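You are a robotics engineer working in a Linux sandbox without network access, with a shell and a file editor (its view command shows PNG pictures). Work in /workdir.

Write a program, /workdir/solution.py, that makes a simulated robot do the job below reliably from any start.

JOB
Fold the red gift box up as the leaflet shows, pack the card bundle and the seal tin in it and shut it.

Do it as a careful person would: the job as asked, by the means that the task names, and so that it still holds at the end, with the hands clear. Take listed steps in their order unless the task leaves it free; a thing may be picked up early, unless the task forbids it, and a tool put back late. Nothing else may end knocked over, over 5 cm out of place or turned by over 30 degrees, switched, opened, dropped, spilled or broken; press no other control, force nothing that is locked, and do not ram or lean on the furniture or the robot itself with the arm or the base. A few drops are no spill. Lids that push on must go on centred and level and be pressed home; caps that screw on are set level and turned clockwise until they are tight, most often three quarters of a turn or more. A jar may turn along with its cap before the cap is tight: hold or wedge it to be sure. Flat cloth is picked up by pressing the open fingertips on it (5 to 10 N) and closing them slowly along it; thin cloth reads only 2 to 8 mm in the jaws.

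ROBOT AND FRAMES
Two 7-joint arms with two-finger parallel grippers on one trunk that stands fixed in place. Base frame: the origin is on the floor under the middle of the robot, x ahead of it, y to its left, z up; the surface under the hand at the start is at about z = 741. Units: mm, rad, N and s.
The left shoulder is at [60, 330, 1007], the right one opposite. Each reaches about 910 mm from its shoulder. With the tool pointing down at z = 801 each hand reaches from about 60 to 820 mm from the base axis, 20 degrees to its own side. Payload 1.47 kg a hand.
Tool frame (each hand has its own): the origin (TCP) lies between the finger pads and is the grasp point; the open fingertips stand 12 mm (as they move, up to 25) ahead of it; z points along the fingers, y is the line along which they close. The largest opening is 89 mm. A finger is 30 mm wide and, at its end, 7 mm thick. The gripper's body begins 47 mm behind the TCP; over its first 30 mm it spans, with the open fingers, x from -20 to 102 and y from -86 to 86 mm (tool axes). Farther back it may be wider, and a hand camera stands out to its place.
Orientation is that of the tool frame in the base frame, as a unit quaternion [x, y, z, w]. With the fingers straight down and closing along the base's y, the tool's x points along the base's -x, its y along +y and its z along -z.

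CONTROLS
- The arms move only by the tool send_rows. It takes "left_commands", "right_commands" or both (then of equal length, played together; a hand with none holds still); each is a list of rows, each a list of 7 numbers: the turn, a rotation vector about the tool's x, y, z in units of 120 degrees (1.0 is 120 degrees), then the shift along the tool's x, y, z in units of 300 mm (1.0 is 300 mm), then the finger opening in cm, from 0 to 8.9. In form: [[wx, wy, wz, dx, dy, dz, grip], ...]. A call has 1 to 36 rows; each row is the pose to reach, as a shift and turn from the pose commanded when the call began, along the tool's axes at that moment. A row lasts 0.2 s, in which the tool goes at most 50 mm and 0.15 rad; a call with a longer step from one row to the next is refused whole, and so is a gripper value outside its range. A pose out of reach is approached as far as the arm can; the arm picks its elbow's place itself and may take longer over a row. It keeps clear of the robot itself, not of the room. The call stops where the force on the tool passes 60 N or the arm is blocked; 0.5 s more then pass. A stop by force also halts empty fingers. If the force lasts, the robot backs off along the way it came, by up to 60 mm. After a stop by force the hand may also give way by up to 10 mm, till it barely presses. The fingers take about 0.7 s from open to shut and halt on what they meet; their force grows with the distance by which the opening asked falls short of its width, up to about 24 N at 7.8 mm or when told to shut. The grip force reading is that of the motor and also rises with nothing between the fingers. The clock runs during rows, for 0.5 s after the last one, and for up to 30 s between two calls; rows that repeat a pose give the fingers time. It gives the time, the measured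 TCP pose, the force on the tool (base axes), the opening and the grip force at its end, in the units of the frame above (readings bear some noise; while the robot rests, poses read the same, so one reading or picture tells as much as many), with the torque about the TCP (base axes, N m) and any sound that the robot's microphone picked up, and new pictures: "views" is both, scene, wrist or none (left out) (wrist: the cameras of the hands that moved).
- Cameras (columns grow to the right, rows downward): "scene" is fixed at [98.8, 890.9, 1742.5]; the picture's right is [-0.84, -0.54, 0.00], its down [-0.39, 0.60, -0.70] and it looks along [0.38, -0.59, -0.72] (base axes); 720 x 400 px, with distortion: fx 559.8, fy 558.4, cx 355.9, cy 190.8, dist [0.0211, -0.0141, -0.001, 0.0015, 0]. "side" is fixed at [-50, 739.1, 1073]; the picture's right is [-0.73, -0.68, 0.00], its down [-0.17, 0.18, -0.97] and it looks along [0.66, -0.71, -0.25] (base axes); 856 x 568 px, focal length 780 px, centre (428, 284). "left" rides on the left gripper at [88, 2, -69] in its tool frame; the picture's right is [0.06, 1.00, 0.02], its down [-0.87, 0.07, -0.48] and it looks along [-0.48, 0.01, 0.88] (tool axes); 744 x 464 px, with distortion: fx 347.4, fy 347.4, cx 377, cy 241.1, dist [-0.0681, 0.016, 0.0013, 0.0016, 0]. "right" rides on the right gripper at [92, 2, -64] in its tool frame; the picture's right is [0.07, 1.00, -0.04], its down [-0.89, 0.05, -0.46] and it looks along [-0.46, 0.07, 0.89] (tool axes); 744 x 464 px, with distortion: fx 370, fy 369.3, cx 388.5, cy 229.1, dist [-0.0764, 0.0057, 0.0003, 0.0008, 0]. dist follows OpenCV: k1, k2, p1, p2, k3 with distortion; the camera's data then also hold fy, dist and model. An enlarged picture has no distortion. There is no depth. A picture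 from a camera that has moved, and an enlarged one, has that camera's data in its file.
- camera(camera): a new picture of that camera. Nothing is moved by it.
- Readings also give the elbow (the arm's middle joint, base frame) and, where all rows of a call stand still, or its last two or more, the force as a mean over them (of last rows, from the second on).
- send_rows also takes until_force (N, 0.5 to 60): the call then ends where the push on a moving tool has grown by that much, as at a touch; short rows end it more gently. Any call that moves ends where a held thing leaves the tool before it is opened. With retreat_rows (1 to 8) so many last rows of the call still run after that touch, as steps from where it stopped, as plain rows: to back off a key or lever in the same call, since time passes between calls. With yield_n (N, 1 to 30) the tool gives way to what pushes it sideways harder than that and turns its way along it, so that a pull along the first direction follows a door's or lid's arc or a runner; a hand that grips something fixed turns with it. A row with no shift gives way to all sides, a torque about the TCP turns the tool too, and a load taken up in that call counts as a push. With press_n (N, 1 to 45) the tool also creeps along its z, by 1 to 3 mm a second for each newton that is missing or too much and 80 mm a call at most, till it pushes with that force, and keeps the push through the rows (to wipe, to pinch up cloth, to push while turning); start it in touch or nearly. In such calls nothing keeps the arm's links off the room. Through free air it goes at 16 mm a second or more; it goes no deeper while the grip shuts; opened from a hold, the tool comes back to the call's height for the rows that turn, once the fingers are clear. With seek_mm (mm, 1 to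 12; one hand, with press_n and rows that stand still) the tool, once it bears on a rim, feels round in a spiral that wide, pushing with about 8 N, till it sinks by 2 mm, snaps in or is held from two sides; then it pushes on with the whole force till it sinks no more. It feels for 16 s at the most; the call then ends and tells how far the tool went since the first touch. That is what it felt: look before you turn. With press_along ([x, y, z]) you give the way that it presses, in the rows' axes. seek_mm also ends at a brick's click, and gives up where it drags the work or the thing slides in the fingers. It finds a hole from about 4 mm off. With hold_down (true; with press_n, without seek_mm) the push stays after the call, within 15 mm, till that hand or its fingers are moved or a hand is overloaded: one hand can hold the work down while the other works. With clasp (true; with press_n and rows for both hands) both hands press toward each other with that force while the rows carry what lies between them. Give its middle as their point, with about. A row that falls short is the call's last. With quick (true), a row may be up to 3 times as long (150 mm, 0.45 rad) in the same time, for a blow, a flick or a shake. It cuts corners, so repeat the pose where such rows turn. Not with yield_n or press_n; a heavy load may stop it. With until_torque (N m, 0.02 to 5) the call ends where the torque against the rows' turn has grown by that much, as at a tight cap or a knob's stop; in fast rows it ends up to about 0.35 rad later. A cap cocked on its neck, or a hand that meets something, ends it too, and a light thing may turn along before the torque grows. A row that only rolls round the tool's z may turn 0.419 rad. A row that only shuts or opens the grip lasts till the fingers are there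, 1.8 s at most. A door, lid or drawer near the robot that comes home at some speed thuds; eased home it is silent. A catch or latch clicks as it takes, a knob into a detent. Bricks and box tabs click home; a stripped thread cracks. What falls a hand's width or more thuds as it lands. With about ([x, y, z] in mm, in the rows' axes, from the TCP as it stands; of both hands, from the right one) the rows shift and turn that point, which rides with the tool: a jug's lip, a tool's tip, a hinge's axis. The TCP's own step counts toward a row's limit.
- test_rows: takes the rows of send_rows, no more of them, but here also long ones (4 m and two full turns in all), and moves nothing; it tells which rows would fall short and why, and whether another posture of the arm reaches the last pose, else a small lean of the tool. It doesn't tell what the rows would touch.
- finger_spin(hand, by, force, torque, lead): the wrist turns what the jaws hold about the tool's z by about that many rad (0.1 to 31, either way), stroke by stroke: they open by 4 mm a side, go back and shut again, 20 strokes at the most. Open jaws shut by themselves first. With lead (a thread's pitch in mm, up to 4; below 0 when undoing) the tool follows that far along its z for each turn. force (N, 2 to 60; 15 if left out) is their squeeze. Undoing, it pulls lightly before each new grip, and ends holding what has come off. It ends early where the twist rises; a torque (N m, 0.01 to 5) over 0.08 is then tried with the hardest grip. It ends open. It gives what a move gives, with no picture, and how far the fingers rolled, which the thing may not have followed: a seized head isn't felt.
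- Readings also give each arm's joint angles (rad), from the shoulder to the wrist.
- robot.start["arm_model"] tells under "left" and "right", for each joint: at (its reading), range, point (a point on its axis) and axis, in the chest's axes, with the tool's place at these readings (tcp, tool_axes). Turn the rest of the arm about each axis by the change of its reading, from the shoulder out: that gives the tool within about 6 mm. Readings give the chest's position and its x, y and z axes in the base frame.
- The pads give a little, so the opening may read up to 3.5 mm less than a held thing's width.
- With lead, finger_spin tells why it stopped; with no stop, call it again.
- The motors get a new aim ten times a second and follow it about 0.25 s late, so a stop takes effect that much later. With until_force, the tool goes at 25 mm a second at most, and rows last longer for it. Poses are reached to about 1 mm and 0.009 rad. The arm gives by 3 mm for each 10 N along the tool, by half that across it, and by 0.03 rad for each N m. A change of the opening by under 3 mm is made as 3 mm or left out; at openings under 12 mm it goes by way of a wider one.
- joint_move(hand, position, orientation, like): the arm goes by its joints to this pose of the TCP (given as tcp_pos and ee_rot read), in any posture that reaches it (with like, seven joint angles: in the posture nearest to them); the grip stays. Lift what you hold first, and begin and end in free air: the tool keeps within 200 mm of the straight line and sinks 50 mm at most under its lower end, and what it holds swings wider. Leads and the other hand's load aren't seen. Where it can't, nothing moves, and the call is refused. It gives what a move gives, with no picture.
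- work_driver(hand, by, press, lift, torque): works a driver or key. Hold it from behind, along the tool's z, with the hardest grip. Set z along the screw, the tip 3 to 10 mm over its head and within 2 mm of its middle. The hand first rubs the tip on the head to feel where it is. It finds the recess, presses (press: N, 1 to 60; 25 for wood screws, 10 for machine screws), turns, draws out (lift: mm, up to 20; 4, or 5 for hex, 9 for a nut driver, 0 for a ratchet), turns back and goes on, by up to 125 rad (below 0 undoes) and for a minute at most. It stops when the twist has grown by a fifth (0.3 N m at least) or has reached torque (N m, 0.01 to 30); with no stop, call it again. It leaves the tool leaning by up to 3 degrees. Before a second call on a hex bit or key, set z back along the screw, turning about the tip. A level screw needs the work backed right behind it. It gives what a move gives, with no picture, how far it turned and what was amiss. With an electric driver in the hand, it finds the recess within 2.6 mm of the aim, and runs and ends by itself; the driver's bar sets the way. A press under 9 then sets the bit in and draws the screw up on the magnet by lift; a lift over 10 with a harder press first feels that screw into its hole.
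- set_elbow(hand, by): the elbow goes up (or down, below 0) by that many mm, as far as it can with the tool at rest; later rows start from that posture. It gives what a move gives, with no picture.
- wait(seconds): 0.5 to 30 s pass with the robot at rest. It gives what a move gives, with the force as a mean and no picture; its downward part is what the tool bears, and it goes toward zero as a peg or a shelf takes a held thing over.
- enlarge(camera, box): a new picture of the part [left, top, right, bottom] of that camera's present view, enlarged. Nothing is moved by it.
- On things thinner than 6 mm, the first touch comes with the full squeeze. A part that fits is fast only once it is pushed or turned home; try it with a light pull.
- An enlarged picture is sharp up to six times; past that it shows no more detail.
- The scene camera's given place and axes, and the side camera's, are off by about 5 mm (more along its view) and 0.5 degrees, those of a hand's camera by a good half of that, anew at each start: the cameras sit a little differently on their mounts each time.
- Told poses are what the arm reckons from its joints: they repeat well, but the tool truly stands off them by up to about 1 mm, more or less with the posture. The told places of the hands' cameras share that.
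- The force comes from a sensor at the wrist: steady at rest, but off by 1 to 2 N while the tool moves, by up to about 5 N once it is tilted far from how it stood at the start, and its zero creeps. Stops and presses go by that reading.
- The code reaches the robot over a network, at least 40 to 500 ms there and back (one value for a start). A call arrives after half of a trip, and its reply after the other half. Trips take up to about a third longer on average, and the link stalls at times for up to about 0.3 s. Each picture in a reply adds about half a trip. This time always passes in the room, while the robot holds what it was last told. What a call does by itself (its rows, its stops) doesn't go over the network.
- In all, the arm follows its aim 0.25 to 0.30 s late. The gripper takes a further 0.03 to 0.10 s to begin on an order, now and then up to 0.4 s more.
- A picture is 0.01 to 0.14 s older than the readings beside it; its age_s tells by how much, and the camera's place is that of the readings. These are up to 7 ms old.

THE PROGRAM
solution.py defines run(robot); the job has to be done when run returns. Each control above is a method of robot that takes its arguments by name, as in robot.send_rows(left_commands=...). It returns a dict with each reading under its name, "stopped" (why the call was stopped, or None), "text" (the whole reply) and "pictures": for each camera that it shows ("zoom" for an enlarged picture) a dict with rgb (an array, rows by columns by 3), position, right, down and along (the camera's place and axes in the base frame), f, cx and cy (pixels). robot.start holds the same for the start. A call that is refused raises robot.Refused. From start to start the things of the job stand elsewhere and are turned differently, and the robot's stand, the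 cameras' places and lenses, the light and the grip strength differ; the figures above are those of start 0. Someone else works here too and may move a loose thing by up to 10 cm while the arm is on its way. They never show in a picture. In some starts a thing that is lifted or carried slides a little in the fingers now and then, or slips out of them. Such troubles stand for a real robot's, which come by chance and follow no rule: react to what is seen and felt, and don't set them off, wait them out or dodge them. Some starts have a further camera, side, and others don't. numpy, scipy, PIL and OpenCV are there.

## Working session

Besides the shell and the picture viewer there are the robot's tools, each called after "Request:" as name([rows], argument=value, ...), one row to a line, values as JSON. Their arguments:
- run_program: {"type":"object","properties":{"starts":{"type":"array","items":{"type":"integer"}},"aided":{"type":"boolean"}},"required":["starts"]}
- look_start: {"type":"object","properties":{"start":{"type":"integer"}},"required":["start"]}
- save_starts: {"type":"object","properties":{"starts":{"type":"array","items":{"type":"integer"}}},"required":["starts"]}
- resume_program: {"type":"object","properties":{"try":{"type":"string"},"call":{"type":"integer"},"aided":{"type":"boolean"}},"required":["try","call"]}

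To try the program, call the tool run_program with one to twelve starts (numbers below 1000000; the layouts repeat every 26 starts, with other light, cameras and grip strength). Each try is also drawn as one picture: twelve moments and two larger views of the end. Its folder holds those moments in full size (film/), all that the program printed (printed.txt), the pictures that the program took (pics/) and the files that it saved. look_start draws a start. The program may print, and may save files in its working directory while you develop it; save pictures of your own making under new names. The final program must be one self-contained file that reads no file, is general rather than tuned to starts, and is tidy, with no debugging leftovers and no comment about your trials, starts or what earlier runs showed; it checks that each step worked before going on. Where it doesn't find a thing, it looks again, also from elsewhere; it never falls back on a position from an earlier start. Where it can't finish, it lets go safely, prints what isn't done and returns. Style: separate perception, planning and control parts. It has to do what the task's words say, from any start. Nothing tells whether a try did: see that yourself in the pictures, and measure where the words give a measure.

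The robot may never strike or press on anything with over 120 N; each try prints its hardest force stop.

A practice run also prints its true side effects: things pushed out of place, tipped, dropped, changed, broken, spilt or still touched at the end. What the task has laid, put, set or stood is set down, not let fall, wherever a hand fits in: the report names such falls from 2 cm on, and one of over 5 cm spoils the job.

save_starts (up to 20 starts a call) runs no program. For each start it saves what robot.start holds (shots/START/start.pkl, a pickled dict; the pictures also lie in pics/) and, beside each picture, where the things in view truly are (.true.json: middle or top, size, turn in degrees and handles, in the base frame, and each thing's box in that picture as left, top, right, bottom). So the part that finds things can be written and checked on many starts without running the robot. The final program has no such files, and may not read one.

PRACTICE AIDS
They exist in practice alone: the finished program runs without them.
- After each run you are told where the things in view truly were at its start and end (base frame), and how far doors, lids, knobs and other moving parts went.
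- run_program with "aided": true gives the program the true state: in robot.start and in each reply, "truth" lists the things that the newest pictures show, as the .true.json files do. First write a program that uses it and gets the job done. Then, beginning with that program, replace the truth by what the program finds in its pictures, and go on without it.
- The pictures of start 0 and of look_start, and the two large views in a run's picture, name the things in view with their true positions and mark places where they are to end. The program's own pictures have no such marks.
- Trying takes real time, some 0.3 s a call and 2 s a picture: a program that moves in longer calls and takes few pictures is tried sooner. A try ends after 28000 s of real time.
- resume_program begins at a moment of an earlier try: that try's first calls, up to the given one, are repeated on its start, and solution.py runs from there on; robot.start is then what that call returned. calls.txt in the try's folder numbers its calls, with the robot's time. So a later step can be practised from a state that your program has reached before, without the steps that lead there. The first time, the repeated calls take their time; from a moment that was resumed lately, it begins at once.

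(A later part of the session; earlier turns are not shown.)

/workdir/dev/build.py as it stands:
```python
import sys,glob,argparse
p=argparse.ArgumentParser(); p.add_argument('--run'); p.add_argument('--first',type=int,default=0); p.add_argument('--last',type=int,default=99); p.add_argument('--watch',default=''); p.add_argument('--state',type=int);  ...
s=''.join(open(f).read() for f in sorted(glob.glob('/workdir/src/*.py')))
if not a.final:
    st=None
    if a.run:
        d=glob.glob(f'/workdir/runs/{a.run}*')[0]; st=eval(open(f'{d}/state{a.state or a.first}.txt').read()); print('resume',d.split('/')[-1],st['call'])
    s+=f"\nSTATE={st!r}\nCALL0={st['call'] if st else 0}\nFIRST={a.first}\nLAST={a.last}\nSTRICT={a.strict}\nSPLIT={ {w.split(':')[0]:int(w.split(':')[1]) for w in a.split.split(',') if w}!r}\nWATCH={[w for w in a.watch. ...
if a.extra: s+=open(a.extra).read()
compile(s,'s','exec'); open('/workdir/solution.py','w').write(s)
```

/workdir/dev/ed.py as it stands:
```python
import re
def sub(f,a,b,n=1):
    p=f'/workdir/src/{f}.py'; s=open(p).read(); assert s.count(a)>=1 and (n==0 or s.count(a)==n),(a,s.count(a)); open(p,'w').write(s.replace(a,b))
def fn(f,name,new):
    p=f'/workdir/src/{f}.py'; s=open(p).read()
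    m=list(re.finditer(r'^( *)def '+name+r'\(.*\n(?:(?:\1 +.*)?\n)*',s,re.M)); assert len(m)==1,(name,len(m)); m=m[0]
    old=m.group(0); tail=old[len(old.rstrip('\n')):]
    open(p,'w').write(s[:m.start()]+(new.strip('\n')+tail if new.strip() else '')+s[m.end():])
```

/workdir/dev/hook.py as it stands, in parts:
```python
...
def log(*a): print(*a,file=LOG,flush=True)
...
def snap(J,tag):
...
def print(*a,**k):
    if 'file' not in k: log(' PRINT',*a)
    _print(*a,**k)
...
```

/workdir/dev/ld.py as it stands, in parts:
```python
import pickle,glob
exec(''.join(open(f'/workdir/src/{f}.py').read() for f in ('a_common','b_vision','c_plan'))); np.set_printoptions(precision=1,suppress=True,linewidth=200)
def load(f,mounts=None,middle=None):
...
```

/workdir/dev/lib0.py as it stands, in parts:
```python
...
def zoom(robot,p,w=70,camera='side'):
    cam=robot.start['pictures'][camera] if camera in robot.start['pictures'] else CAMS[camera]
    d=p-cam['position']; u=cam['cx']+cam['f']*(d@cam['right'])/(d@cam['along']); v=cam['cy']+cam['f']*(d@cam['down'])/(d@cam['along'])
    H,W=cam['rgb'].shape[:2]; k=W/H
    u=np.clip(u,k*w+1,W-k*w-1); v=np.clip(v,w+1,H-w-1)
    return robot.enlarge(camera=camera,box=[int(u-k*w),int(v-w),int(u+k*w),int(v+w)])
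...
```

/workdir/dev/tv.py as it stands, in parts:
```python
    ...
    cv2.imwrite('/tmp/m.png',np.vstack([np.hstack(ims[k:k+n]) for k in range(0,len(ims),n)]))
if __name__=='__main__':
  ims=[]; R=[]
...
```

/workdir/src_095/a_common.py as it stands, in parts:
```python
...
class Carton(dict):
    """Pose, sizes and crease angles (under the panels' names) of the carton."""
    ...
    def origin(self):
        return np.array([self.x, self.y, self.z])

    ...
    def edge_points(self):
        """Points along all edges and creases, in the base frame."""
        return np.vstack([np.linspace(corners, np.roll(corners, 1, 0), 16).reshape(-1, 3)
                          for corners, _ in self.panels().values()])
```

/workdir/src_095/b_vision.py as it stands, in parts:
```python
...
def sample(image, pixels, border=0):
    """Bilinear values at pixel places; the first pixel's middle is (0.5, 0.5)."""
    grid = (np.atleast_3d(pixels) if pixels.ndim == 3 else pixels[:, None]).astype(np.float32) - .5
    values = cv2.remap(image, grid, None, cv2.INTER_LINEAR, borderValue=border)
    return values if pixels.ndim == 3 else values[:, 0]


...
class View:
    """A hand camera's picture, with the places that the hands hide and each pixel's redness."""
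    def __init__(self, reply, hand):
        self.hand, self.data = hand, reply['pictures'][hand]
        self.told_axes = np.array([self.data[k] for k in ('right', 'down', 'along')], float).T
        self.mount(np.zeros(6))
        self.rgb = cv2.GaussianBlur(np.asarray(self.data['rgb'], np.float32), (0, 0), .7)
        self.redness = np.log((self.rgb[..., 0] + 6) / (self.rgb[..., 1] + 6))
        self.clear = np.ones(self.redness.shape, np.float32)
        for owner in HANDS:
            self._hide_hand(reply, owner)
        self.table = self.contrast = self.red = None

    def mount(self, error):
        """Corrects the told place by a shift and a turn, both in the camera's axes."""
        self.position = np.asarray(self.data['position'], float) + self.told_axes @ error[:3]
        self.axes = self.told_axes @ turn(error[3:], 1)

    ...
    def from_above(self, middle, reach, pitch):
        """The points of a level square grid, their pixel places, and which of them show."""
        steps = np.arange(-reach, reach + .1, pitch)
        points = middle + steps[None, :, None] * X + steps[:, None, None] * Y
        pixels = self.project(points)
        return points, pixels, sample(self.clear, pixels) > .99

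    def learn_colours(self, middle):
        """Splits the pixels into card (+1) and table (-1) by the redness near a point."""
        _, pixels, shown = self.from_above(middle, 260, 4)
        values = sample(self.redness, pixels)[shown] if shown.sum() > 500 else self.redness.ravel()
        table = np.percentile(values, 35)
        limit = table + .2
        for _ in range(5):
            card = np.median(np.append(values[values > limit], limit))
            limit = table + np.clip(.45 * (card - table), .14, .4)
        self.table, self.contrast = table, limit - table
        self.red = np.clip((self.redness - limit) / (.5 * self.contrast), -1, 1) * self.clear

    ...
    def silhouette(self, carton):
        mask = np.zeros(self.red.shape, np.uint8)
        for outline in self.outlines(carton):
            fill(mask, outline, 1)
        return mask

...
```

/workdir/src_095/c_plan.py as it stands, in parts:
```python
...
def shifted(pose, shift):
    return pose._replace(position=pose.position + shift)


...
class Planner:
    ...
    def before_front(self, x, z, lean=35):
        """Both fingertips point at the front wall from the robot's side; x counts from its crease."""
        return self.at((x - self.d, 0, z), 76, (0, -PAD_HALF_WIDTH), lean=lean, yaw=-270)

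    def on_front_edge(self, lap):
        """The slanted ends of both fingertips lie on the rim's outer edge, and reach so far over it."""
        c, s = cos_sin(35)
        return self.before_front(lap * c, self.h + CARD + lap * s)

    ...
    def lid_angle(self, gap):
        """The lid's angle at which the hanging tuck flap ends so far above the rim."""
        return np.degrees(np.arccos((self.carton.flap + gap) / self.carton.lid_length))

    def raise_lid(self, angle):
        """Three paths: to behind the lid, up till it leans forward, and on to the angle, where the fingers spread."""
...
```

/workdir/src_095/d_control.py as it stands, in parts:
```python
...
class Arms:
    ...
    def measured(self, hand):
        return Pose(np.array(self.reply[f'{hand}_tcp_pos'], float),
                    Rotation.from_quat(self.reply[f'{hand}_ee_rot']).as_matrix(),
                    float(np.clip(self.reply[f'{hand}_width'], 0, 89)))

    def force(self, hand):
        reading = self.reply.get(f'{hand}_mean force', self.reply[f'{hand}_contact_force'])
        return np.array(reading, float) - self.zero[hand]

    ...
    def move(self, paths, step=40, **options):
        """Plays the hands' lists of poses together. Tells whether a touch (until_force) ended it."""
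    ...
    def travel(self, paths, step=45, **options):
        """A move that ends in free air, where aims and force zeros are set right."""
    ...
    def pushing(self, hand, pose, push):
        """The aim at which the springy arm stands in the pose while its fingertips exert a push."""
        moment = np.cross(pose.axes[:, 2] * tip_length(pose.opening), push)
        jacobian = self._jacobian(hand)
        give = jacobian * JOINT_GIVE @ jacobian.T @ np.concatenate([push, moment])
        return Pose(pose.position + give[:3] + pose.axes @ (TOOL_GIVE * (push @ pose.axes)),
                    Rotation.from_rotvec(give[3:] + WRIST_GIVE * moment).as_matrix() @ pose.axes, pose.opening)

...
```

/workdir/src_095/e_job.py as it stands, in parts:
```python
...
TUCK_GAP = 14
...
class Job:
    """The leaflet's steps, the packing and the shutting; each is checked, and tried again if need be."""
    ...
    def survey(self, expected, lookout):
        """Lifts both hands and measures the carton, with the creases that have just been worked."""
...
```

View /tmp/m.png

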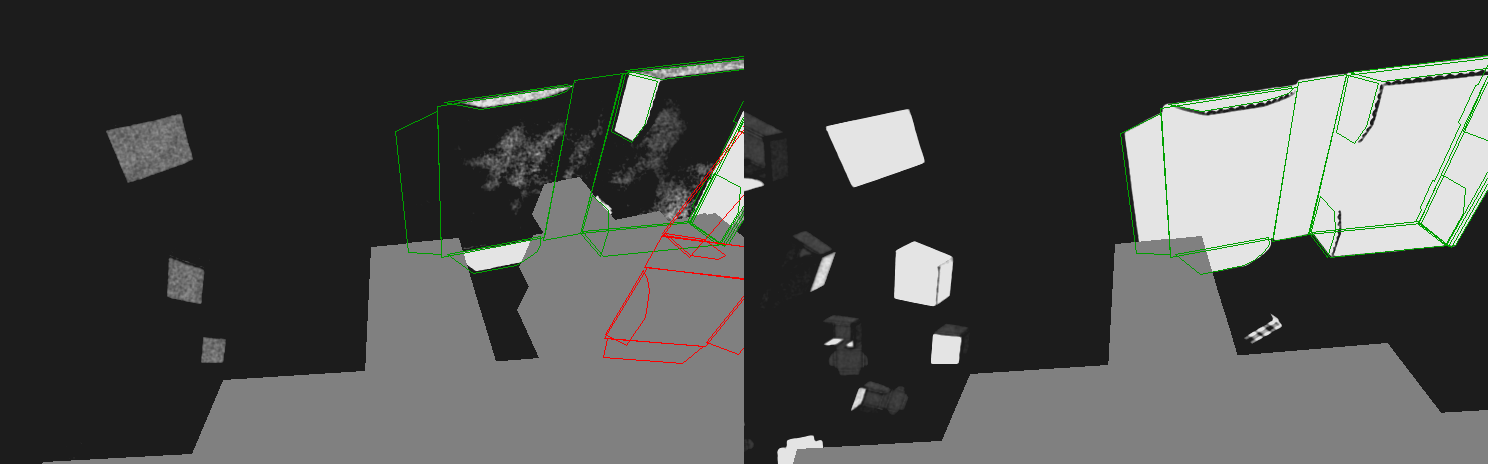

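```bash
cd /workdir && ls runs/0[789]*/c*.pkl | wc -l; nproc; cat > /tmp/col.py <<'E'
import sys,glob,pickle,json
from multiprocessing import Pool
exec(''.join(open(f).read() for f in sorted(glob.glob('/workdir/src/*.py'))))
cv2.setNumThreads(1)
def load(f):
    q,c,m=pickle.load(open(f,'rb')); h=next(iter(q['pictures'])); p=q['pictures'][h]; p['rgb']=cv2.imdecode(p['rgb'],1)
    if not c: return None,None
    v=View(q,h); v.mount(m[h]); return v,Carton(c)
def one(f):
    v,c=load(f)
    if v is None: return None
    sil=v.silhouette(c)
    r=dict(f=f,h=v.position[2]-c.z,cx=v.position[0]-c.x,cy=v.position[1]-c.y)
    ring=(cv2.dilate(sil,np.ones((61,61),np.uint8))>0)&(cv2.dilate(sil,np.ones((21,21),np.uint8))==0)&(v.clear>0)
    ins=(cv2.erode(sil,np.ones((11,11),np.uint8))>0)&(v.clear>0)
    if ring.sum()<500 or ins.sum()<500: return None
    r['T']=np.percentile(v.redness[ring],[50,85]); r['C']=np.percentile(v.redness[ins],[15,50])
    for k,(mid,reach) in dict(old=(c.origin,260),mean=(np.append(c.edge_points().mean(0)[:2],c.z),260),big=(c.origin,340),half=(np.append((c.origin[:2]+v.position[:2])/2,c.z),260),
         xh=(c.origin+X*(v.position[0]-c.x)/2,260)).items():
        _,px,sh=v.from_above(mid,reach,4)
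        vals=sample(v.redness,px)[sh]
        r[k]=(sample(sil,px)[sh].mean(),np.percentile(vals,35))
    a=v.redness[v.clear>0]; r['pic']=(sil[v.clear>0].mean(),*np.percentile(a,[50,60]))
    return r
if __name__=='__main__':
    fs=sorted(glob.glob('/workdir/runs/087*/c*.pkl')+glob.glob('/workdir/runs/091*/c*.pkl')+glob.glob('/workdir/runs/095*/c*.pkl'))
    R=[r for r in Pool(4).map(one,fs,20) if r]; pickle.dump(R,open('/tmp/col.pkl','wb')); print(len(R))
    np.set_printoptions(precision=2,suppress=True)
    T=np.array([r['T'][0] for r in R])
    for k in ('old','mean','big','half','xh','pic'):
        a=np.array([r[k] for r in R]); print(k,'card share',np.percentile(a[:,0],[50,90,99,100]),'table err',*[np.percentile(a[:,j]-T,[0,1,10,50,99,100]) for j in range(1,a.shape[1])])
    for r in sorted(R,key=lambda r:-r['old'][0])[:8]: print(r['f'][14:],round(r['cx']),round(r['h']),np.array([r[k][0] for k in('old','mean','big','half','xh','pic')]))
E
time python /tmp/col.py
```

```text
1819
2multiprocessing.pool.RemoteTraceback: 
"""
Traceback (most recent call last):
  File "/tmp/col.py", line 12, in one
    sil=v.silhouette(c)
  File "<string>", line 241, in silhouette
AttributeError: 'NoneType' object has no attribute 'shape'
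"""

The above exception was the direct cause of the following exception:

Traceback (most recent call last):
  File "/tmp/col.py", line 27, in <module>
    R=[r for r in Pool(4).map(one,fs,20) if r]; pickle.dump(R,open('/tmp/col.pkl','wb')); print(len(R))
                  ~~~~~~~~~~~^^^^^^^^^^^
AttributeError: 'NoneType' object has no attribute 'shape'

real	0m0.906s
user	0m1.274s
sys	0m0.211s
```

```bash
cd /workdir && sed -i 's/    sil=v.silhouette(c)/    v.learn_colours(c.origin); sil=v.silhouette(c)/; s/Pool(4)/Pool(2)/' /tmp/col.py && time python /tmp/col.py
```

```text
681
old card share [0.36 0.5  0.59 0.62] table err [-0.08 -0.05 -0.01  0.    0.05  0.1 ]
mean card share [0.38 0.5  0.58 0.61] table err [-0.08 -0.03 -0.01  0.    0.05  0.09]
big card share [0.29 0.37 0.45 0.5 ] table err [-0.11 -0.08 -0.04 -0.01  0.01  0.04]
half card share [0.39 0.54 0.62 0.64] table err [-0.09 -0.05 -0.01  0.    0.06  0.11]
xh card share [0.35 0.48 0.55 0.61] table err [-0.1  -0.06 -0.01  0.    0.04  0.14]
pic card share [0.19 0.27 0.36 0.43] table err [-0.1  -0.07 -0.02 -0.    0.04  0.08] [-0.05 -0.02 -0.    0.01  0.18  0.83]
095_start1047/c032.pkl 145 318 [0.62 0.61 0.46 0.64 0.58 0.35]
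095_start1047/c097.pkl 146 317 [0.61 0.61 0.45 0.58 0.55 0.31]
095_start1060/c046.pkl 142 316 [0.6  0.61 0.47 0.64 0.6  0.33]
095_start1051/c205.pkl 272 318 [0.6  0.55 0.47 0.43 0.39 0.18]
095_start1060/c098.pkl 144 316 [0.59 0.6  0.45 0.58 0.54 0.29]
095_start1058/c064.pkl 148 316 [0.59 0.6  0.46 0.64 0.59 0.42]
095_start1047/c210.pkl 264 316 [0.59 0.57 0.49 0.5  0.47 0.22]
095_start1065/c065.pkl 142 312 [0.59 0.58 0.44 0.59 0.54 0.33]
real	0m9.815s
user	0m16.748s
sys	0m1.637s
```

```bash
cd /workdir && cat > /tmp/col2.py <<'E'
exec(open('/tmp/c1322.py').read().split("if __name__")[0])
v1322,c1322=v,t
from multiprocessing import Pool
cv2.setNumThreads(1)
def load(f):
    q,c,m=pickle.load(open(f,'rb')); h=next(iter(q['pictures'])); p=q['pictures'][h]; p['rgb']=cv2.imdecode(p['rgb'],1)
    if not c: return None,None
    v=View(q,h); v.mount(m[h]); return v,Carton(c)
def lim(values,table):
    limit=table+.2
    for _ in range(5):
        card=np.median(np.append(values[values>limit],limit)); limit=table+np.clip(.45*(card-table),.14,.4)
    return table,limit
V=dict(old=(260,lambda a:np.percentile(a,35)),p25=(260,lambda a:np.percentile(a,25)),r300=(300,lambda a:np.percentile(a,30)),r340=(340,lambda a:np.percentile(a,35)),
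  two=(260,lambda a:np.median(a[a<np.percentile(a,12)+.25])),two3=(260,lambda a:np.median(a[a<np.percentile(a,15)+.3])))
def ev(v,c):
    v.learn_colours(c.origin); sil=v.silhouette(c)
    ring=(cv2.dilate(sil,np.ones((61,61),np.uint8))>0)&(cv2.dilate(sil,np.ones((21,21),np.uint8))==0)&(v.clear>0)
    ins=(cv2.erode(sil,np.ones((11,11),np.uint8))>0)&(v.clear>0)
    if ring.sum()<500 or ins.sum()<500: return None
    r=dict(T=np.percentile(v.redness[ring],50),C=np.percentile(v.redness[ins],25))
    for k,(reach,f) in V.items():
        _,px,sh=v.from_above(c.origin,reach,4); vals=sample(v.redness,px)[sh]
        r[k]=(*lim(vals,f(vals)),sample(sil,px)[sh].mean())
    return r
def one(f):
    v,c=load(f)
    r=v and ev(v,c)
    if r: r['f']=f
    return r
fs=sorted(glob.glob('/workdir/runs/0[6789]*/c*.pkl'))
R=[r for r in Pool(2).map(one,fs,20) if r]; print(len(R),len({r['f'].split('/')[3] for r in R}))
np.set_printoptions(precision=2,suppress=True)
T=np.array([r['T'] for r in R]); C=np.array([r['C'] for r in R]); e=ev(v1322,c1322); o=np.array([r['old'] for r in R])
for k in V:
    a=np.array([r[k] for r in R]); print(k,'table err',np.percentile(a[:,0]-T,[0,1,50,99,100]),'lim-T',np.percentile(a[:,1]-T,[0,1,10]),'dlim',np.percentile(a[:,1]-o[:,1],[0,1,50,99,100]),'share',a[:,2].max().round(2),'1322',np.array(e[k]))
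E
time python /tmp/col2.py | tail -7
```

```text
1641 35
old table err [-0.17 -0.13 -0.    0.06  0.11] lim-T [-0.01  0.2   0.25] dlim [0. 0. 0. 0. 0.] share 0.63 1322 [0.99 1.26 0.68]
p25 table err [-0.2  -0.16 -0.01  0.01  0.06] lim-T [-0.03  0.17  0.23] dlim [-0.12 -0.06 -0.01 -0.   -0.  ] share 0.63 1322 [0.33 0.68 0.68]
r300 table err [-0.19 -0.15 -0.02  0.01  0.05] lim-T [-0.02  0.17  0.24] dlim [-0.12 -0.05 -0.01 -0.    0.  ] share 0.58 1322 [0.33 0.67 0.61]
r340 table err [-0.18 -0.15 -0.01  0.01  0.04] lim-T [-0.02  0.17  0.24] dlim [-0.11 -0.05 -0.01  0.    0.01] share 0.52 1322 [0.32 0.67 0.53]
two table err [-0.18 -0.14 -0.    0.02  0.04] lim-T [0.05 0.21 0.25] dlim [-0.08 -0.04 -0.    0.02  0.35] share 0.63 1322 [0.31 0.66 0.68]
two3 table err [-0.16 -0.14 -0.    0.02  0.04] lim-T [0.07 0.21 0.25] dlim [-0.08 -0.04 -0.    0.02  0.36] share 0.63 1322 [0.31 0.66 0.68]
real	0m24.384s
user	0m41.255s
sys	0m5.038s
```

```bash
cd /workdir && sed -i 's/^V=dict(old=/V=dict(two4=(260,lambda a:np.percentile(a[a<np.percentile(a,15)+.35],45)),old=/' /tmp/col2.py && cat >> /tmp/col2.py <<'E'
print('C-T',np.percentile(C-T,[1,2,5,10,50]))
for r in sorted(R,key=lambda r:-abs(r['two4'][1]-r['old'][1]))[:6]+sorted(R,key=lambda r:r['two4'][1]-r['T'])[:5]: print(r['f'][14:],round(r['T'],2),round(r['C'],2),np.array(r['old']),np.array(r['two4']))
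E
python /tmp/col2.py | tail -19 | grep -v '^p25\|^r3\|^two '
```

```text
two4 table err [-0.17 -0.14 -0.01  0.01  0.04] lim-T [0.05 0.18 0.24] dlim [-0.09 -0.05 -0.01  0.01  0.33] share 0.63 1322 [0.31 0.66 0.68]
old table err [-0.17 -0.13 -0.    0.06  0.11] lim-T [-0.01  0.2   0.25] dlim [0. 0. 0. 0. 0.] share 0.63 1322 [0.99 1.26 0.68]
two3 table err [-0.16 -0.14 -0.    0.02  0.04] lim-T [0.07 0.21 0.25] dlim [-0.08 -0.04 -0.    0.02  0.36] share 0.63 1322 [0.31 0.66 0.68]
C-T [0.02 0.17 0.48 0.51 0.62]
082_start263/c294.pkl 0.26 0.26 [0.12 0.26 0.34] [0.19 0.59 0.34]
082_start263/c295.pkl 0.23 0.22 [0.12 0.26 0.34] [0.17 0.55 0.34]
095_start1058/c039.pkl 0.23 1.13 [0.26 0.66 0.54] [0.16 0.56 0.54]
082_start263/c301.pkl 0.25 0.25 [0.12 0.26 0.39] [0.2  0.34 0.39]
082_start263/c297.pkl 0.26 0.27 [0.15 0.29 0.29] [0.23 0.37 0.29]
082_start263/c208.pkl 0.26 1.06 [0.22 0.62 0.45] [0.14 0.54 0.45]
082_start263/c291.pkl 0.27 0.27 [0.13 0.27 0.27] [0.18 0.32 0.27]
082_start263/c300.pkl 0.21 0.27 [0.12 0.26 0.37] [0.15 0.29 0.37]
082_start263/c301.pkl 0.25 0.25 [0.12 0.26 0.39] [0.2  0.34 0.39]
082_start263/c292.pkl 0.24 0.22 [0.14 0.28 0.31] [0.19 0.33 0.31]
082_start263/c297.pkl 0.26 0.27 [0.15 0.29 0.29] [0.23 0.37 0.29]
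```

```bash
cd /workdir && python - <<'E'
import sys; sys.path.insert(0,'dev')
from ed import *
sub('b_vision','table = np.percentile(values, 35)','table = np.median(values[values < np.percentile(values, 15) + .3])')
E
for s in 1312 1323; do echo $s; tail -42 runs/096_start$s/calls.txt | awk '{printf "%s:%s%s ",$1,$2,($4=="camera"?"c":($4=="send_rows"?"":$4))}'; echo; grep -v 's send_rows$\|s camera$\|s wait$' runs/096_start$s/calls.txt; ls runs/096_start$s/pics | grep png | tail -11 | tr '\n' ' '; done; cat dev/peek.py
```

```text
1312
275:638.5c 276:638.9c 277:641.3 278:649.3 279:651.9 280:652.1c 281:654.9 282:657.2 283:666.0 284:674.0 285:677.1 286:679.7 287:680.0c 288:680.4c 289:683.4 290:687.4 291:687.6c 292:692.1 293:696.1 294:696.4c 295:700.0 296:708.0 297:710.6 298:710.8c 299:713.4 300:716.1 301:724.5 302:725.7 303:728.7 304:733.4 305:734.6 306:738.4 307:740.6 308:742.3 309:744.9 310:749.6wait 311:751.6 312:759.8 313:763.2 314:765.6 315:765.9c 316:766.3c 
192 437.2 s joint_move
317_right.png 319_left.png 320_right.png 324_left.png 332_left.png 333_right.png 336_left.png 340_right.png 344_left.png 362_left.png 363_right.png 1323
272:702.2 273:702.7c 274:703.3c 275:705.8 276:714.1 277:717.0 278:717.4c 279:720.5 280:722.8 281:732.6 282:740.9 283:744.3 284:746.9 285:747.3c 286:748.0c 287:751.4 288:755.6 289:756.2c 290:761.2 291:765.4 292:765.8c 293:769.7 294:778.7 295:781.5 296:782.0c 297:785.6 298:788.7 299:797.4 300:801.0 301:805.8 302:807.9 303:811.8 304:815.0 305:816.8 306:819.6 307:824.6wait 308:826.9 309:835.0 310:838.6 311:841.5 312:841.9c 313:842.6c 
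95 230.3 s joint_move
119 297.4 s joint_move
319_right.png 321_left.png 322_right.png 326_left.png 334_left.png 335_right.png 338_left.png 342_right.png 346_left.png 363_left.png 364_right.png def run(robot):
    import numpy as np
    s=robot.start
    for k in s:
        if k.startswith(('left_','right_')): print(k,s[k])
    print(s.get('stopped'))
    r=robot.camera(camera='scene'); cam=r['pictures']['scene']
    for t in r.get('truth',[]):
        if t['name']=='red gift box': print({k:t.get(k) for k in('name','centre','yaw','tilt')})
    d=np.array([470,0,820])-cam['position']; z=d@cam['along']; u=cam['cx']+cam['f']*(d@cam['right'])/z; v=cam['cy']+cam['f']*(d@cam['down'])/z; w=cam['f']*170/z
    robot.enlarge(camera='scene',box=[int(u-1.5*w),max(0,int(v-w)),int(u+1.5*w),int(v+w)])
    robot.camera(camera='left'); robot.camera(camera='right')
```

```bash
cd /workdir && cat > /tmp/mkstate.py <<'E'
import sys
run,call,x,y,z,W,D,H=sys.argv[1],int(sys.argv[2]),*map(float,sys.argv[3:])
st=eval(open('/workdir/runs/095_start1048/state18.txt').read())
st['call']=call; st['carton'].update(x=x,y=y,z=z,W=W,D=D,H=H); st['mounts']={h:[0.]*6 for h in st['mounts']}; st['rest']['lane']=y
open(f'/workdir/runs/{run}/state18.txt','w').write(repr(st))
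E
python /tmp/mkstate.py 096_start1312 276 433 0 738.7 149 124 44.3; python /tmp/mkstate.py 096_start1323 274 432 -9 731.8 179 130 51.5
cat > dev/x_lid.py <<'E'

_shut=Job.shut
def shut(self):
    if not self.lid_tried:
        self.survey({'back wall':40,'lid':5},-30); T=self.robot.T; b=T['red gift box']
        log('est',self.carton['back wall'],self.carton['lid'],'true',T['back wall']['now'],T['lid']['now'],b['foot_top_z'],b['size'])
        self.carton.update(x=b['centre'][0],y=b['centre'][1])
    _shut(self)
Job.shut=shut
def blo(self,hand,other):
    arms, plan, helper = self.arms, self.plan(hand), self.plan(other)
    approach, up, over = plan.raise_lid(plan.lid_angle(TUCK_GAP))
    rim = helper.on_front_edge(10)
    arms.travel({other: [helper.before_front(-25, plan.h + 25), shifted(rim, Z * 12)], hand: approach}, step=30)
    arms.move({other: [rim, arms.pushing(other, rim, -Z * 12)]}, step=3)
    for part in [up[:4],up[4:7]]+[[p] for p in up[7:]]:
        hit=arms.move({hand:part},until_force=14); snap(self,'up')
        if hit: break
    raise RuntimeError('done')
Job.bring_lid_over=blo
E
python dev/build.py --run 096_start1312 --first 18 --extra dev/x_lid.py
```

```text
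resume 096_start1312 276
```

Request:
resume_program(try="096_start1312", call=276, aided=true)

```text
start 1312: the program ran to its end; ended at 645 s after 5 calls; force stops 1, the hardest at 60 N; side effects: none; picture: runs/097_start1312/film.png
truly, at the start (base frame, mm): red gift box middle [495.0, -60.0, 740.0], turned -73.0 degrees; card bundle middle [505.0, 219.0, 747.0], turned 116.0 degrees; red gift box inside top [496.0, -59.0, 742.0], turned -73.0 degrees; seal tin middle [523.0, -220.0, 747.0], turned -116.0 degrees; red gift box left side middle [467.0, 33.0, 740.0], turned to -0.0 degrees (shut 90.0, open 0.0); red gift box left back ear middle [547.0, 57.0, 740.0], turned to 0.0 degrees (shut 90.0, open 0.0); red gift box left front ear middle [385.0, 8.0, 740.0], turned to -0.0 degrees (shut 90.0, open 0.0); red gift box right front ear middle [441.0, -177.0, 740.0], turned to -0.0 degrees (shut 90.0, open 0.0); red gift box left lid wing middle [629.0, 71.0, 740.0], turned to 0.0 degrees (shut 90.0, open 0.0); red gift box wall top middle [389.0, -91.0, 740.0], turned to 0.0 degrees (shut 90.0, open 0.0); red gift box inner wall middle [365.0, -99.0, 740.0], turned to 0.0 degrees (shut 90.0, open 0.0); red gift box right side middle [523.0, -153.0, 740.0], turned to -0.0 degrees (shut 90.0, open 0.0); red gift box front wall middle [414.0, -84.0, 740.0], turned to -0.0 degrees (shut 90.0, open 0.0); red gift box back wall middle [576.0, -36.0, 740.0], turned to -0.0 degrees (shut 90.0, open 0.0); red gift box right back ear middle [603.0, -128.0, 740.0], turned to 0.0 degrees (shut 90.0, open 0.0); red gift box lid middle [652.0, -13.0, 740.0], turned to -0.0 degrees (shut 90.0, open 0.0)
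truly, at the end (base frame, mm): red gift box middle [434.0, -1.0, 740.0], turned -91.0 degrees; card bundle middle [439.0, 27.0, 750.0], turned 180.0 degrees; red gift box inside top [435.0, -1.0, 742.0], turned -91.0 degrees; seal tin middle [439.0, -35.0, 750.0], turned 169.0 degrees; red gift box wall top middle [375.0, 0.0, 785.0], turned to 93.0 degrees (shut 90.0, open 0.0); red gift box right lid wing middle [554.0, -72.0, 827.0], turned to 90.5 degrees (shut 90.0, open 0.0); red gift box left lid wing middle [555.0, 68.0, 827.0], turned to 90.3 degrees (shut 90.0, open 0.0); red gift box right side middle [433.0, -75.0, 763.0], turned to 89.7 degrees (shut 90.0, open 0.0); red gift box left side middle [434.0, 74.0, 763.0], turned to 89.7 degrees (shut 90.0, open 0.0); red gift box left front ear middle [375.0, 48.0, 763.0], turned to 89.5 degrees (shut 90.0, open 0.0); red gift box lid flap middle [598.0, -2.0, 875.0], turned to 55.7 degrees (shut 90.0, open 0.0); red gift box inner wall middle [378.0, 0.0, 762.0], turned to 86.0 degrees (shut 90.0, open 0.0); red gift box front wall middle [371.0, 0.0, 763.0], turned to 89.4 degrees (shut 90.0, open 0.0); red gift box right back ear middle [492.0, -51.0, 762.0], turned to 90.2 degrees (shut 90.0, open 0.0); red gift box left back ear middle [493.0, 48.0, 762.0], turned to 90.2 degrees (shut 90.0, open 0.0); red gift box lid middle [565.0, -2.0, 814.0], turned to 5.5 degrees (shut 90.0, open 0.0)
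truly, parts that move: red gift box left side turns from 90 (shut) to 0 (open) degrees: -0 at the start, -0 to 144.3 on the way, 89.7 at the end; red gift box left back ear turns from 90 (shut) to 0 (open) degrees: 0 at the start, -23.3 to 158.4 on the way, 90.2 at the end; red gift box left front ear turns from 90 (shut) to 0 (open) degrees: -0 at the start, -23.3 to 153.1 on the way, 89.5 at the end; red gift box right front ear turns from 90 (shut) to 0 (open) degrees: -0 at the start, -23.6 to 156.6 on the way, 89.5 at the end; red gift box left lid wing turns from 90 (shut) to 0 (open) degrees: 0 at the start, 0 to 155.1 on the way, 90.3 at the end; red gift box wall top turns from 90 (shut) to 0 (open) degrees: 0 at the start, 0 to 94.3 on the way, 93 at the end; red gift box inner wall turns from 90 (shut) to 0 (open) degrees: 0 at the start, 0 to 116 on the way, 86 at the end; red gift box right side turns from 90 (shut) to 0 (open) degrees: -0 at the start, -0 to 144.4 on the way, 89.7 at the end
END False shutting the lid
```

```bash
cd /workdir && d=$(ls -d runs/* | tail -1); echo $d; cut -c1-170 $d/log.txt
```

```text
runs/097_start1312
== 18 shutting the lid call 276 t 638.9 real 0
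  . 277 survey+4 l[-29.7  73.8 224.9] F[-0.9 -0.3  0.6] w0 r[-29.7 -74.1 225.8] F[ 0.3 -0.4 -0.4] w0
 S 279 share 0.65 box[435.9   0.5  -0.5] err[1.9 1.5 0.5] fw=89(88) wt=93(90) iw=86(90) lf=56(59) ls=90(89) llw=90(98) lfe=90(93) lbe=90(88) rs=90(83) rlw=90(95) rfe=90(9
 EXC Traceback (most recent call last):
  File "solution.py", line 1689, in run
    J.carry_out(step._replace(action=act))
    ~~~~~~~~~~~^^^^^^^^^^^^^^^^^^^^^^^^^^^
  File "solution.py", line 1542, in carry_out
    step.action()
    ~~~~~~~~~~~^^
  File "solution.py", line 1683, in act
    try: step.action()
         ~~~~~~~~~~~^^
  File "solution.py", line 1700, in shut
    log('est',self.carton['back wall'],self.carton['lid'],'true',T['back wall']['now'],T['lid']['now'],b['foot_top_z'],b['size'])
                                                                 ~^^^^^^^^^^^^^
KeyError: 'back wall'

  # 281 box[435.9   0.5  -0.5] err[1.9 1.5 0.5]
END False shutting the lid t 640.8 real 8
```

```bash
cd /workdir && sed -i "s/T\['back wall'\]\['now'\]/T.get('back wall',{}).get('now')/" dev/x_lid.py && python dev/build.py --run 096_start1312 --first 18 --extra dev/x_lid.py
```

```text
resume 096_start1312 276
```

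Request:
resume_program(try="096_start1312", call=276, aided=true)

```text
start 1312: the program ran to its end; ended at 702 s after 40 calls; force stops 0; side effects: none; picture: runs/098_start1312/film.png
truly, at the start (base frame, mm): red gift box middle [495.0, -60.0, 740.0], turned -73.0 degrees; card bundle middle [505.0, 219.0, 747.0], turned 116.0 degrees; red gift box inside top [496.0, -59.0, 742.0], turned -73.0 degrees; seal tin middle [523.0, -220.0, 747.0], turned -116.0 degrees; red gift box left side middle [467.0, 33.0, 740.0], turned to -0.0 degrees (shut 90.0, open 0.0); red gift box left back ear middle [547.0, 57.0, 740.0], turned to 0.0 degrees (shut 90.0, open 0.0); red gift box left front ear middle [385.0, 8.0, 740.0], turned to -0.0 degrees (shut 90.0, open 0.0); red gift box right front ear middle [441.0, -177.0, 740.0], turned to -0.0 degrees (shut 90.0, open 0.0); red gift box left lid wing middle [629.0, 71.0, 740.0], turned to 0.0 degrees (shut 90.0, open 0.0); red gift box wall top middle [389.0, -91.0, 740.0], turned to 0.0 degrees (shut 90.0, open 0.0); red gift box inner wall middle [365.0, -99.0, 740.0], turned to 0.0 degrees (shut 90.0, open 0.0); red gift box right side middle [523.0, -153.0, 740.0], turned to -0.0 degrees (shut 90.0, open 0.0); red gift box front wall middle [414.0, -84.0, 740.0], turned to -0.0 degrees (shut 90.0, open 0.0); red gift box back wall middle [576.0, -36.0, 740.0], turned to -0.0 degrees (shut 90.0, open 0.0); red gift box right back ear middle [603.0, -128.0, 740.0], turned to 0.0 degrees (shut 90.0, open 0.0); red gift box lid middle [652.0, -13.0, 740.0], turned to -0.0 degrees (shut 90.0, open 0.0)
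truly, at the end (base frame, mm): red gift box middle [434.0, -1.0, 740.0], turned -91.0 degrees; card bundle middle [428.0, 26.0, 750.0], turned 179.0 degrees; red gift box inside top [436.0, -1.0, 742.0], turned -91.0 degrees; seal tin middle [405.0, -35.0, 750.0], turned 168.0 degrees; red gift box lid flap middle [576.0, -2.0, 887.0], turned to 55.7 degrees (shut 90.0, open 0.0); red gift box left lid wing middle [544.0, 68.0, 831.0], turned to 90.3 degrees (shut 90.0, open 0.0); red gift box lid middle [556.0, -2.0, 821.0], turned to 17.3 degrees (shut 90.0, open 0.0); red gift box right lid wing middle [543.0, -72.0, 831.0], turned to 90.5 degrees (shut 90.0, open 0.0); red gift box left back ear middle [494.0, 48.0, 762.0], turned to 90.0 degrees (shut 90.0, open 0.0); red gift box left side middle [435.0, 74.0, 763.0], turned to 89.7 degrees (shut 90.0, open 0.0); red gift box back wall middle [513.0, -2.0, 756.0], turned to 43.6 degrees (shut 90.0, open 0.0); red gift box right side middle [434.0, -76.0, 763.0], turned to 89.7 degrees (shut 90.0, open 0.0); red gift box right back ear middle [493.0, -51.0, 762.0], turned to 90.1 degrees (shut 90.0, open 0.0); red gift box wall top middle [375.0, 0.0, 785.0], turned to 92.2 degrees (shut 90.0, open 0.0); red gift box left front ear middle [376.0, 47.0, 763.0], turned to 89.5 degrees (shut 90.0, open 0.0); red gift box inner wall middle [379.0, 0.0, 763.0], turned to 86.8 degrees (shut 90.0, open 0.0)
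truly, parts that move: red gift box left side turns from 90 (shut) to 0 (open) degrees: -0 at the start, -0 to 89.7 on the way, 89.7 at the end; red gift box left back ear turns from 90 (shut) to 0 (open) degrees: 0 at the start, 0 to 90.2 on the way, 90 at the end; red gift box left front ear turns from 90 (shut) to 0 (open) degrees: -0 at the start, -0 to 89.5 on the way, 89.5 at the end; red gift box right front ear turns from 90 (shut) to 0 (open) degrees: -0 at the start, -0 to -0 on the way, -0 at the end; red gift box left lid wing turns from 90 (shut) to 0 (open) degrees: 0 at the start, 0 to 90.3 on the way, 90.3 at the end; red gift box wall top turns from 90 (shut) to 0 (open) degrees: 0 at the start, 0 to 93 on the way, 92.2 at the end; red gift box inner wall turns from 90 (shut) to 0 (open) degrees: 0 at the start, 0 to 86.8 on the way, 86.8 at the end; red gift box right side turns from 90 (shut) to 0 (open) degrees: -0 at the start, -0 to 89.7 on the way, 89.7 at the end
END False shutting the lid
```

```bash
cd /workdir && d=$(ls -d runs/* | tail -1); echo $d; cut -c1-150 $d/log.txt | sed 's/box\[[^]]*\] //'
```

```text
runs/098_start1312
== 18 shutting the lid call 276 t 638.9 real 0
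  . 277 survey+4 l[-29.6  73.9 225. ] F[-0.9 -0.2  0.6] w0 r[-29.8 -74.  225.6] F[ 0.3 -0.3 -0.3] w0
 S 279 share 0.68 err[1.6 1.2 0.6] fw=89(88) wt=93(90) iw=86(90) bw=44(53) l=6(-3) lf=56(59) ls=90(89) llw=90(98) lbe=90(88) rs
est 53.41014641867467 -3.3402144804987173 true 43.7 5.5 [739.0, 742.0] [149.0, 124.0, 3.0]
  . 280 shut+8 r[  67.5 -189.   234.7] F[0.  0.1 0. ] w0 l[120.9 118.8 224.3] F[-0.1  0.1 -0.4] w0
  . 282 shut+10 r[-110.2   -0.4   25.7] F[ 0.1 -0.3  0. ] w76
  . 284 blo+4 r[-66.6   0.1  56.4] F[-0.3 -0.2 -0.1] w76 l[200.2   0.8 112. ] F[-0.4 -0.1  0.4] w0
  > 285 blo+5 r[-67.7  -0.5  42.9] F[0.  0.9 7.8] w77
  > 286 blo+7 l[145.3  -0.2 128.3] F[ 0.5 -0.3 -0.1] w0
  # 288 err[0.  0.  0.6] bw=59 lfe=90
  > 289 blo+7 l[111.7  -0.  134.2] F[ 1.1 -0.1 -0.6] w0
  # 290 err[0.  0.  0.6] bw=71
  > 291 blo+7 l[100.1  -0.1 134.9] F[ 0.9 -0.2 -0.2] w0
  # 292 err[0.  0.  0.6] bw=75 l=9
  > 293 blo+7 l[ 87.5   0.2 133.9] F[ 0.9 -0.2 -0.5] w0
  # 294 err[0.  0.  0.6] bw=79
  > 295 blo+7 l[ 76.6  -0.2 133. ] F[ 0.9  0.2 -0.2] w0
  # 296 err[0.  0.  0.6] bw=83
  > 297 blo+7 l[ 62.4  -0.3 132.1] F[ 0.9 -0.2 -0.4] w0
  # 298 err[0.  0.  0.6] bw=88
  > 299 blo+7 l[ 52.8  -0.2 130.9] F[ 1.6 -0.1 -0.2] w0
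  # 300 err[0.  0.  0.6] bw=91 l=13
  > 301 blo+7 l[ 44.5   0.  128.9] F[1.5 0.  0.4] w0
  # 302 err[0.  0.  0.6] l=18
  > 303 blo+7 l[ 36.    0.2 126. ] F[1.6 0.3 0.3] w0
  # 304 err[0.  0.  0.6] l=23
  > 305 blo+7 l[ 27.4  -0.1 122.6] F[1.4 0.3 0. ] w0
  # 306 err[0.  0.  0.6] tilt1 l=29
  > 307 blo+7 l[ 19.1   0.3 117.6] F[1.5 0.  0.5] w0
  # 308 err[0.  0.  0.6] tilt1 l=34
  > 309 blo+7 l[ 11.7   0.2 113.3] F[1.9 0.6 0.2] w0
  # 310 err[0.  0.  0.6] tilt1 l=39
  > 311 blo+7 l[  5.1   0.1 108. ] F[1.6 0.1 0.3] w0
  # 312 err[0.  0.  0.6] tilt1 l=45
  ~ 313 stopped in row 5 (right hand): the held thing left the tool
  . 315 shut+17 r[  68.  -189.5  235.4] F[-0.1  0.2  0.2] w0 l[119.9 120.  225.1] F[ 0.  -0.3 -0.4] w0
 EXC RuntimeError('done')
  # 316 err[0.  0.  0.6] bw=44 l=17
END False shutting the lid t 701.5 real 80
```

```bash
cd /workdir && cut -c1-200 runs/094_start785/printed.txt | grep -v 'elbow\|joint\|gripper'; ls runs/094_start785/pics | grep png; python - <<'E'
import cv2,glob,numpy as np,pickle
d='/workdir/runs/094_start785/pics/'
z=cv2.imread(sorted(glob.glob(d+'*zoom.png'))[-1]); r=cv2.imread(sorted(glob.glob(d+'*right.png'))[-1])
z=cv2.resize(z,(int(z.shape[1]*464/z.shape[0]),464))
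cv2.imwrite('/tmp/m.png',np.hstack([z,r]))
for f in sorted(glob.glob('/workdir/runs/095*/data.pkl'))[:4]:
    D=pickle.load(open(f,'rb')); i=[k for k,x in enumerate(D) if x[0].startswith('push')][0]; print(f[-18:-9],round(D[i][2]['clock']-D[i-1][2]['clock'],1))
E
```

```text
left_tcp_pos [466.2, 2.0, 903.7]
left_ee_rot [0.709, 0.705, 0.001, 0.009]
left_contact_force [1.0, -0.1, 2.1]
left_moment [0.06, 0.22, -0.02]
left_width 0.0
right_tcp_pos [356.4, 4.1, 803.8]
right_ee_rot [0.007, 0.954, -0.001, 0.299]
right_contact_force [-2.1, -0.7, 1.8]
right_moment [-0.04, -0.13, -0.04]
right_width 75.3
stopped in row 18 (left hand): the force on the tool changed by as much as was asked; the commanded pose now lies on the row's line, as far along as the tool got
{'name': 'red gift box', 'centre': [433.0, 2.0, 739.0], 'yaw': -91.0, 'tilt': 0}
326_side.png
327_zoom.png
328_left.png
329_right.png
start1047 10.3
start1048 9.7
start1051 9.7
start1053 12.3
```

View /tmp/m.png

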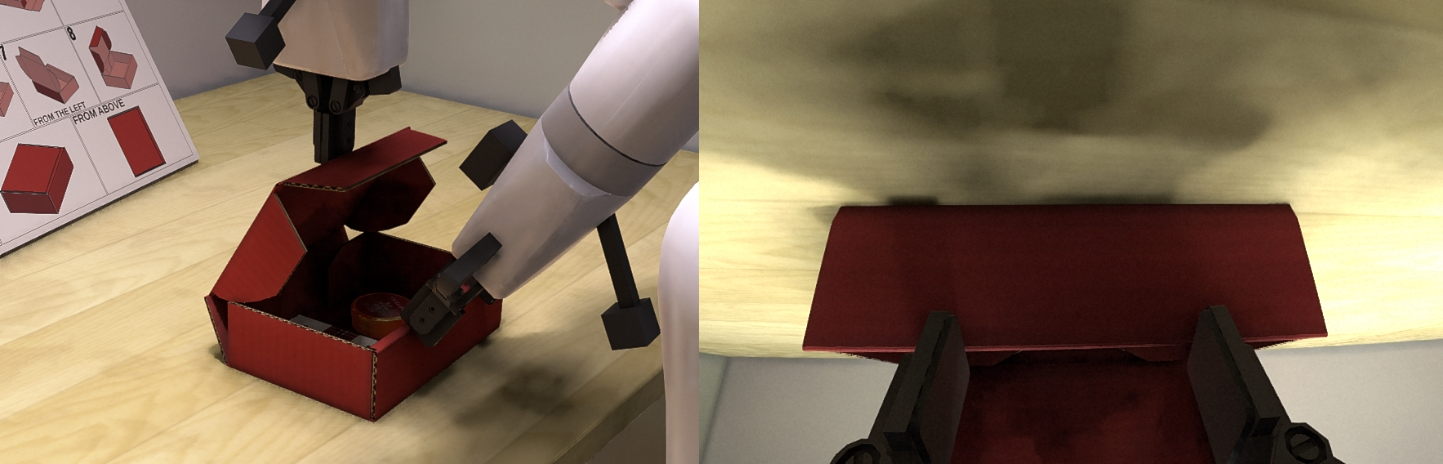

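```bash
cd /workdir && python /tmp/mkstate.py 096_start1312 282 434.3 -0.7 738.7 149 124 44.0 && cat > dev/x_lid2.py <<'E'

def shut(self):
    hand='left'; self.carton.update({'back wall':43.7,'lid':5.5,'yaw':-.6})
    arms, plan = self.arms, self.plan(hand)
    approach, up, over = plan.raise_lid(plan.lid_angle(TUCK_GAP))
    log('approach off',arms.measured(hand).position-approach[-1].position, 'rim off',arms.measured('right').position-self.plan('right').on_front_edge(10).position,arms.force('right'))
    for part in [up[:8],up[8:11],up[11:13],up[13:15],up[15:]]:
        hit=arms.move({hand:part},until_force=14); snap(self,'up')
        if hit: break
    raise RuntimeError('done')
Job.shut=shut
Job.mend_postures=lambda self: None
E
python dev/build.py --run 096_start1312 --first 18 --extra dev/x_lid2.py
```

```text
resume 096_start1312 282
```

Request:
resume_program(try="096_start1312", call=282, aided=true)

```text
start 1312: the program ran to its end; ended at 674 s after 12 calls; force stops 0; side effects: gift box front is still touched; gift box roll is still touched; gift box lid is still touched; picture: runs/099_start1312/film.png
truly, at the start (base frame, mm): red gift box middle [495.0, -60.0, 740.0], turned -73.0 degrees; card bundle middle [505.0, 219.0, 747.0], turned 116.0 degrees; red gift box inside top [496.0, -59.0, 742.0], turned -73.0 degrees; seal tin middle [523.0, -220.0, 747.0], turned -116.0 degrees; red gift box left side middle [467.0, 33.0, 740.0], turned to -0.0 degrees (shut 90.0, open 0.0); red gift box left back ear middle [547.0, 57.0, 740.0], turned to 0.0 degrees (shut 90.0, open 0.0); red gift box left front ear middle [385.0, 8.0, 740.0], turned to -0.0 degrees (shut 90.0, open 0.0); red gift box right front ear middle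 [441.0, -177.0, 740.0], turned to -0.0 degrees (shut 90.0, open 0.0); red gift box left lid wing middle [629.0, 71.0, 740.0], turned to 0.0 degrees (shut 90.0, open 0.0); red gift box wall top middle [389.0, -91.0, 740.0], turned to 0.0 degrees (shut 90.0, open 0.0); red gift box inner wall middle [365.0, -99.0, 740.0], turned to 0.0 degrees (shut 90.0, open 0.0); red gift box right side middle [523.0, -153.0, 740.0], turned to -0.0 degrees (shut 90.0, open 0.0); red gift box front wall middle [414.0, -84.0, 740.0], turned to -0.0 degrees (shut 90.0, open 0.0); red gift box back wall middle [576.0, -36.0, 740.0], turned to -0.0 degrees (shut 90.0, open 0.0); red gift box right back ear middle [603.0, -128.0, 740.0], turned to 0.0 degrees (shut 90.0, open 0.0); red gift box lid middle [652.0, -13.0, 740.0], turned to -0.0 degrees (shut 90.0, open 0.0)
truly, at the end (base frame, mm): red gift box middle [434.0, 0.0, 741.0], turned -90.0 degrees; card bundle middle [438.0, 27.0, 751.0], turned -180.0 degrees; red gift box inside top [435.0, 0.0, 743.0], turned -90.0 degrees; seal tin middle [439.0, -35.0, 752.0], turned 169.0 degrees; red gift box wall top middle [374.0, 0.0, 785.0], turned to 93.0 degrees (shut 90.0, open 0.0); red gift box front wall middle [371.0, 0.0, 763.0], turned to 89.4 degrees (shut 90.0, open 0.0); red gift box inner wall middle [378.0, 0.0, 763.0], turned to 86.1 degrees (shut 90.0, open 0.0); red gift box lid middle [453.0, -1.0, 826.0], turned to 44.9 degrees (shut 90.0, open 0.0); red gift box lid flap middle [394.0, 0.0, 862.0], turned to 55.7 degrees (shut 90.0, open 0.0); red gift box left front ear middle [375.0, 48.0, 763.0], turned to 89.5 degrees (shut 90.0, open 0.0); red gift box right lid wing middle [439.0, -70.0, 816.0], turned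 to 90.5 degrees (shut 90.0, open 0.0); red gift box left lid wing middle [440.0, 70.0, 816.0], turned to 90.3 degrees (shut 90.0, open 0.0); red gift box right side middle [433.0, -75.0, 764.0], turned to 89.7 degrees (shut 90.0, open 0.0); red gift box left side middle [434.0, 74.0, 764.0], turned to 89.7 degrees (shut 90.0, open 0.0); red gift box back wall middle [495.0, -1.0, 765.0], turned to 90.6 degrees (shut 90.0, open 0.0); red gift box right back ear middle [491.0, -50.0, 765.0], turned to 90.2 degrees (shut 90.0, open 0.0)
truly, parts that move: red gift box left side turns from 90 (shut) to 0 (open) degrees: -0 at the start, -0 to 89.7 on the way, 89.7 at the end; red gift box left back ear turns from 90 (shut) to 0 (open) degrees: 0 at the start, 0 to 90.2 on the way, 90.2 at the end; red gift box left front ear turns from 90 (shut) to 0 (open) degrees: -0 at the start, -0 to 89.5 on the way, 89.5 at the end; red gift box right front ear turns from 90 (shut) to 0 (open) degrees: -0 at the start, -0 to -0 on the way, -0 at the end; red gift box left lid wing turns from 90 (shut) to 0 (open) degrees: 0 at the start, 0 to 90.3 on the way, 90.3 at the end; red gift box wall top turns from 90 (shut) to 0 (open) degrees: 0 at the start, 0 to 93 on the way, 93 at the end; red gift box inner wall turns from 90 (shut) to 0 (open) degrees: 0 at the start, 0 to 86.1 on the way, 86.1 at the end; red gift box right side turns from 90 (shut) to 0 (open) degrees: -0 at the start, -0 to 89.7 on the way, 89.7 at the end
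END False shutting the lid
```

```bash
cd /workdir && d=$(ls -d runs/* | tail -1); echo $d; cut -c1-150 $d/log.txt | sed 's/box\[[^]]*\] //'
```

```text
runs/099_start1312
== 18 shutting the lid call 282 t 657.2 real 0
approach off [-0.8  1.2  3.9] rim off [ 1.4 -0.9 -0. ] [-0.1 -1.5 12.7]
  > 283 shut+6 l[107.1   0.5 132.5] F[-0.3 -0.6  0.3] w0
  # 285 err[0.3 0.3 0.4] fw=89 wt=93 iw=86 bw=72 l=9 lf=56 ls=90 llw=90 lfe=90 lbe=90 rs=90 rlw=90 rbe=90
  > 286 shut+6 l[ 62.1  -0.  131.3] F[-0.6  0.1  0. ] w0
  # 287 err[0.3 0.3 0.4] bw=88
  > 288 shut+6 l[ 44.2  -0.4 128. ] F[ 0.4 -0.3  1.1] w0
  # 289 err[0.3 0.3 0.4] bw=91 l=18
  > 290 shut+6 l[ 27.5  -0.4 121.2] F[0.2 0.1 1.1] w0
  # 291 err[0.3 0.3 0.4] tilt1 l=29
  > 292 shut+6 l[  4.9  -0.4 106.6] F[ 0.5 -0.5  0.8] w0
  # 293 err[ 0.3 -0.7 -0.6] tilt1 l=45
 EXC RuntimeError('done')
  # 294 err[ 0.3 -0.7 -0.6] tilt1
END False shutting the lid t 672.8 real 29
```

```bash
cd /workdir && sed -i 's/for part in .*:$/for part in [up]:/; s/43.7,.lid.:5.5,.yaw.:-.6/45.5,"lid":5.5,"yaw":0,"x":435.2,"y":-.9/' dev/x_lid2.py && python dev/build.py --run 096_start1312 --first 18 --extra dev/x_lid2.py
```

```text
resume 096_start1312 282
```

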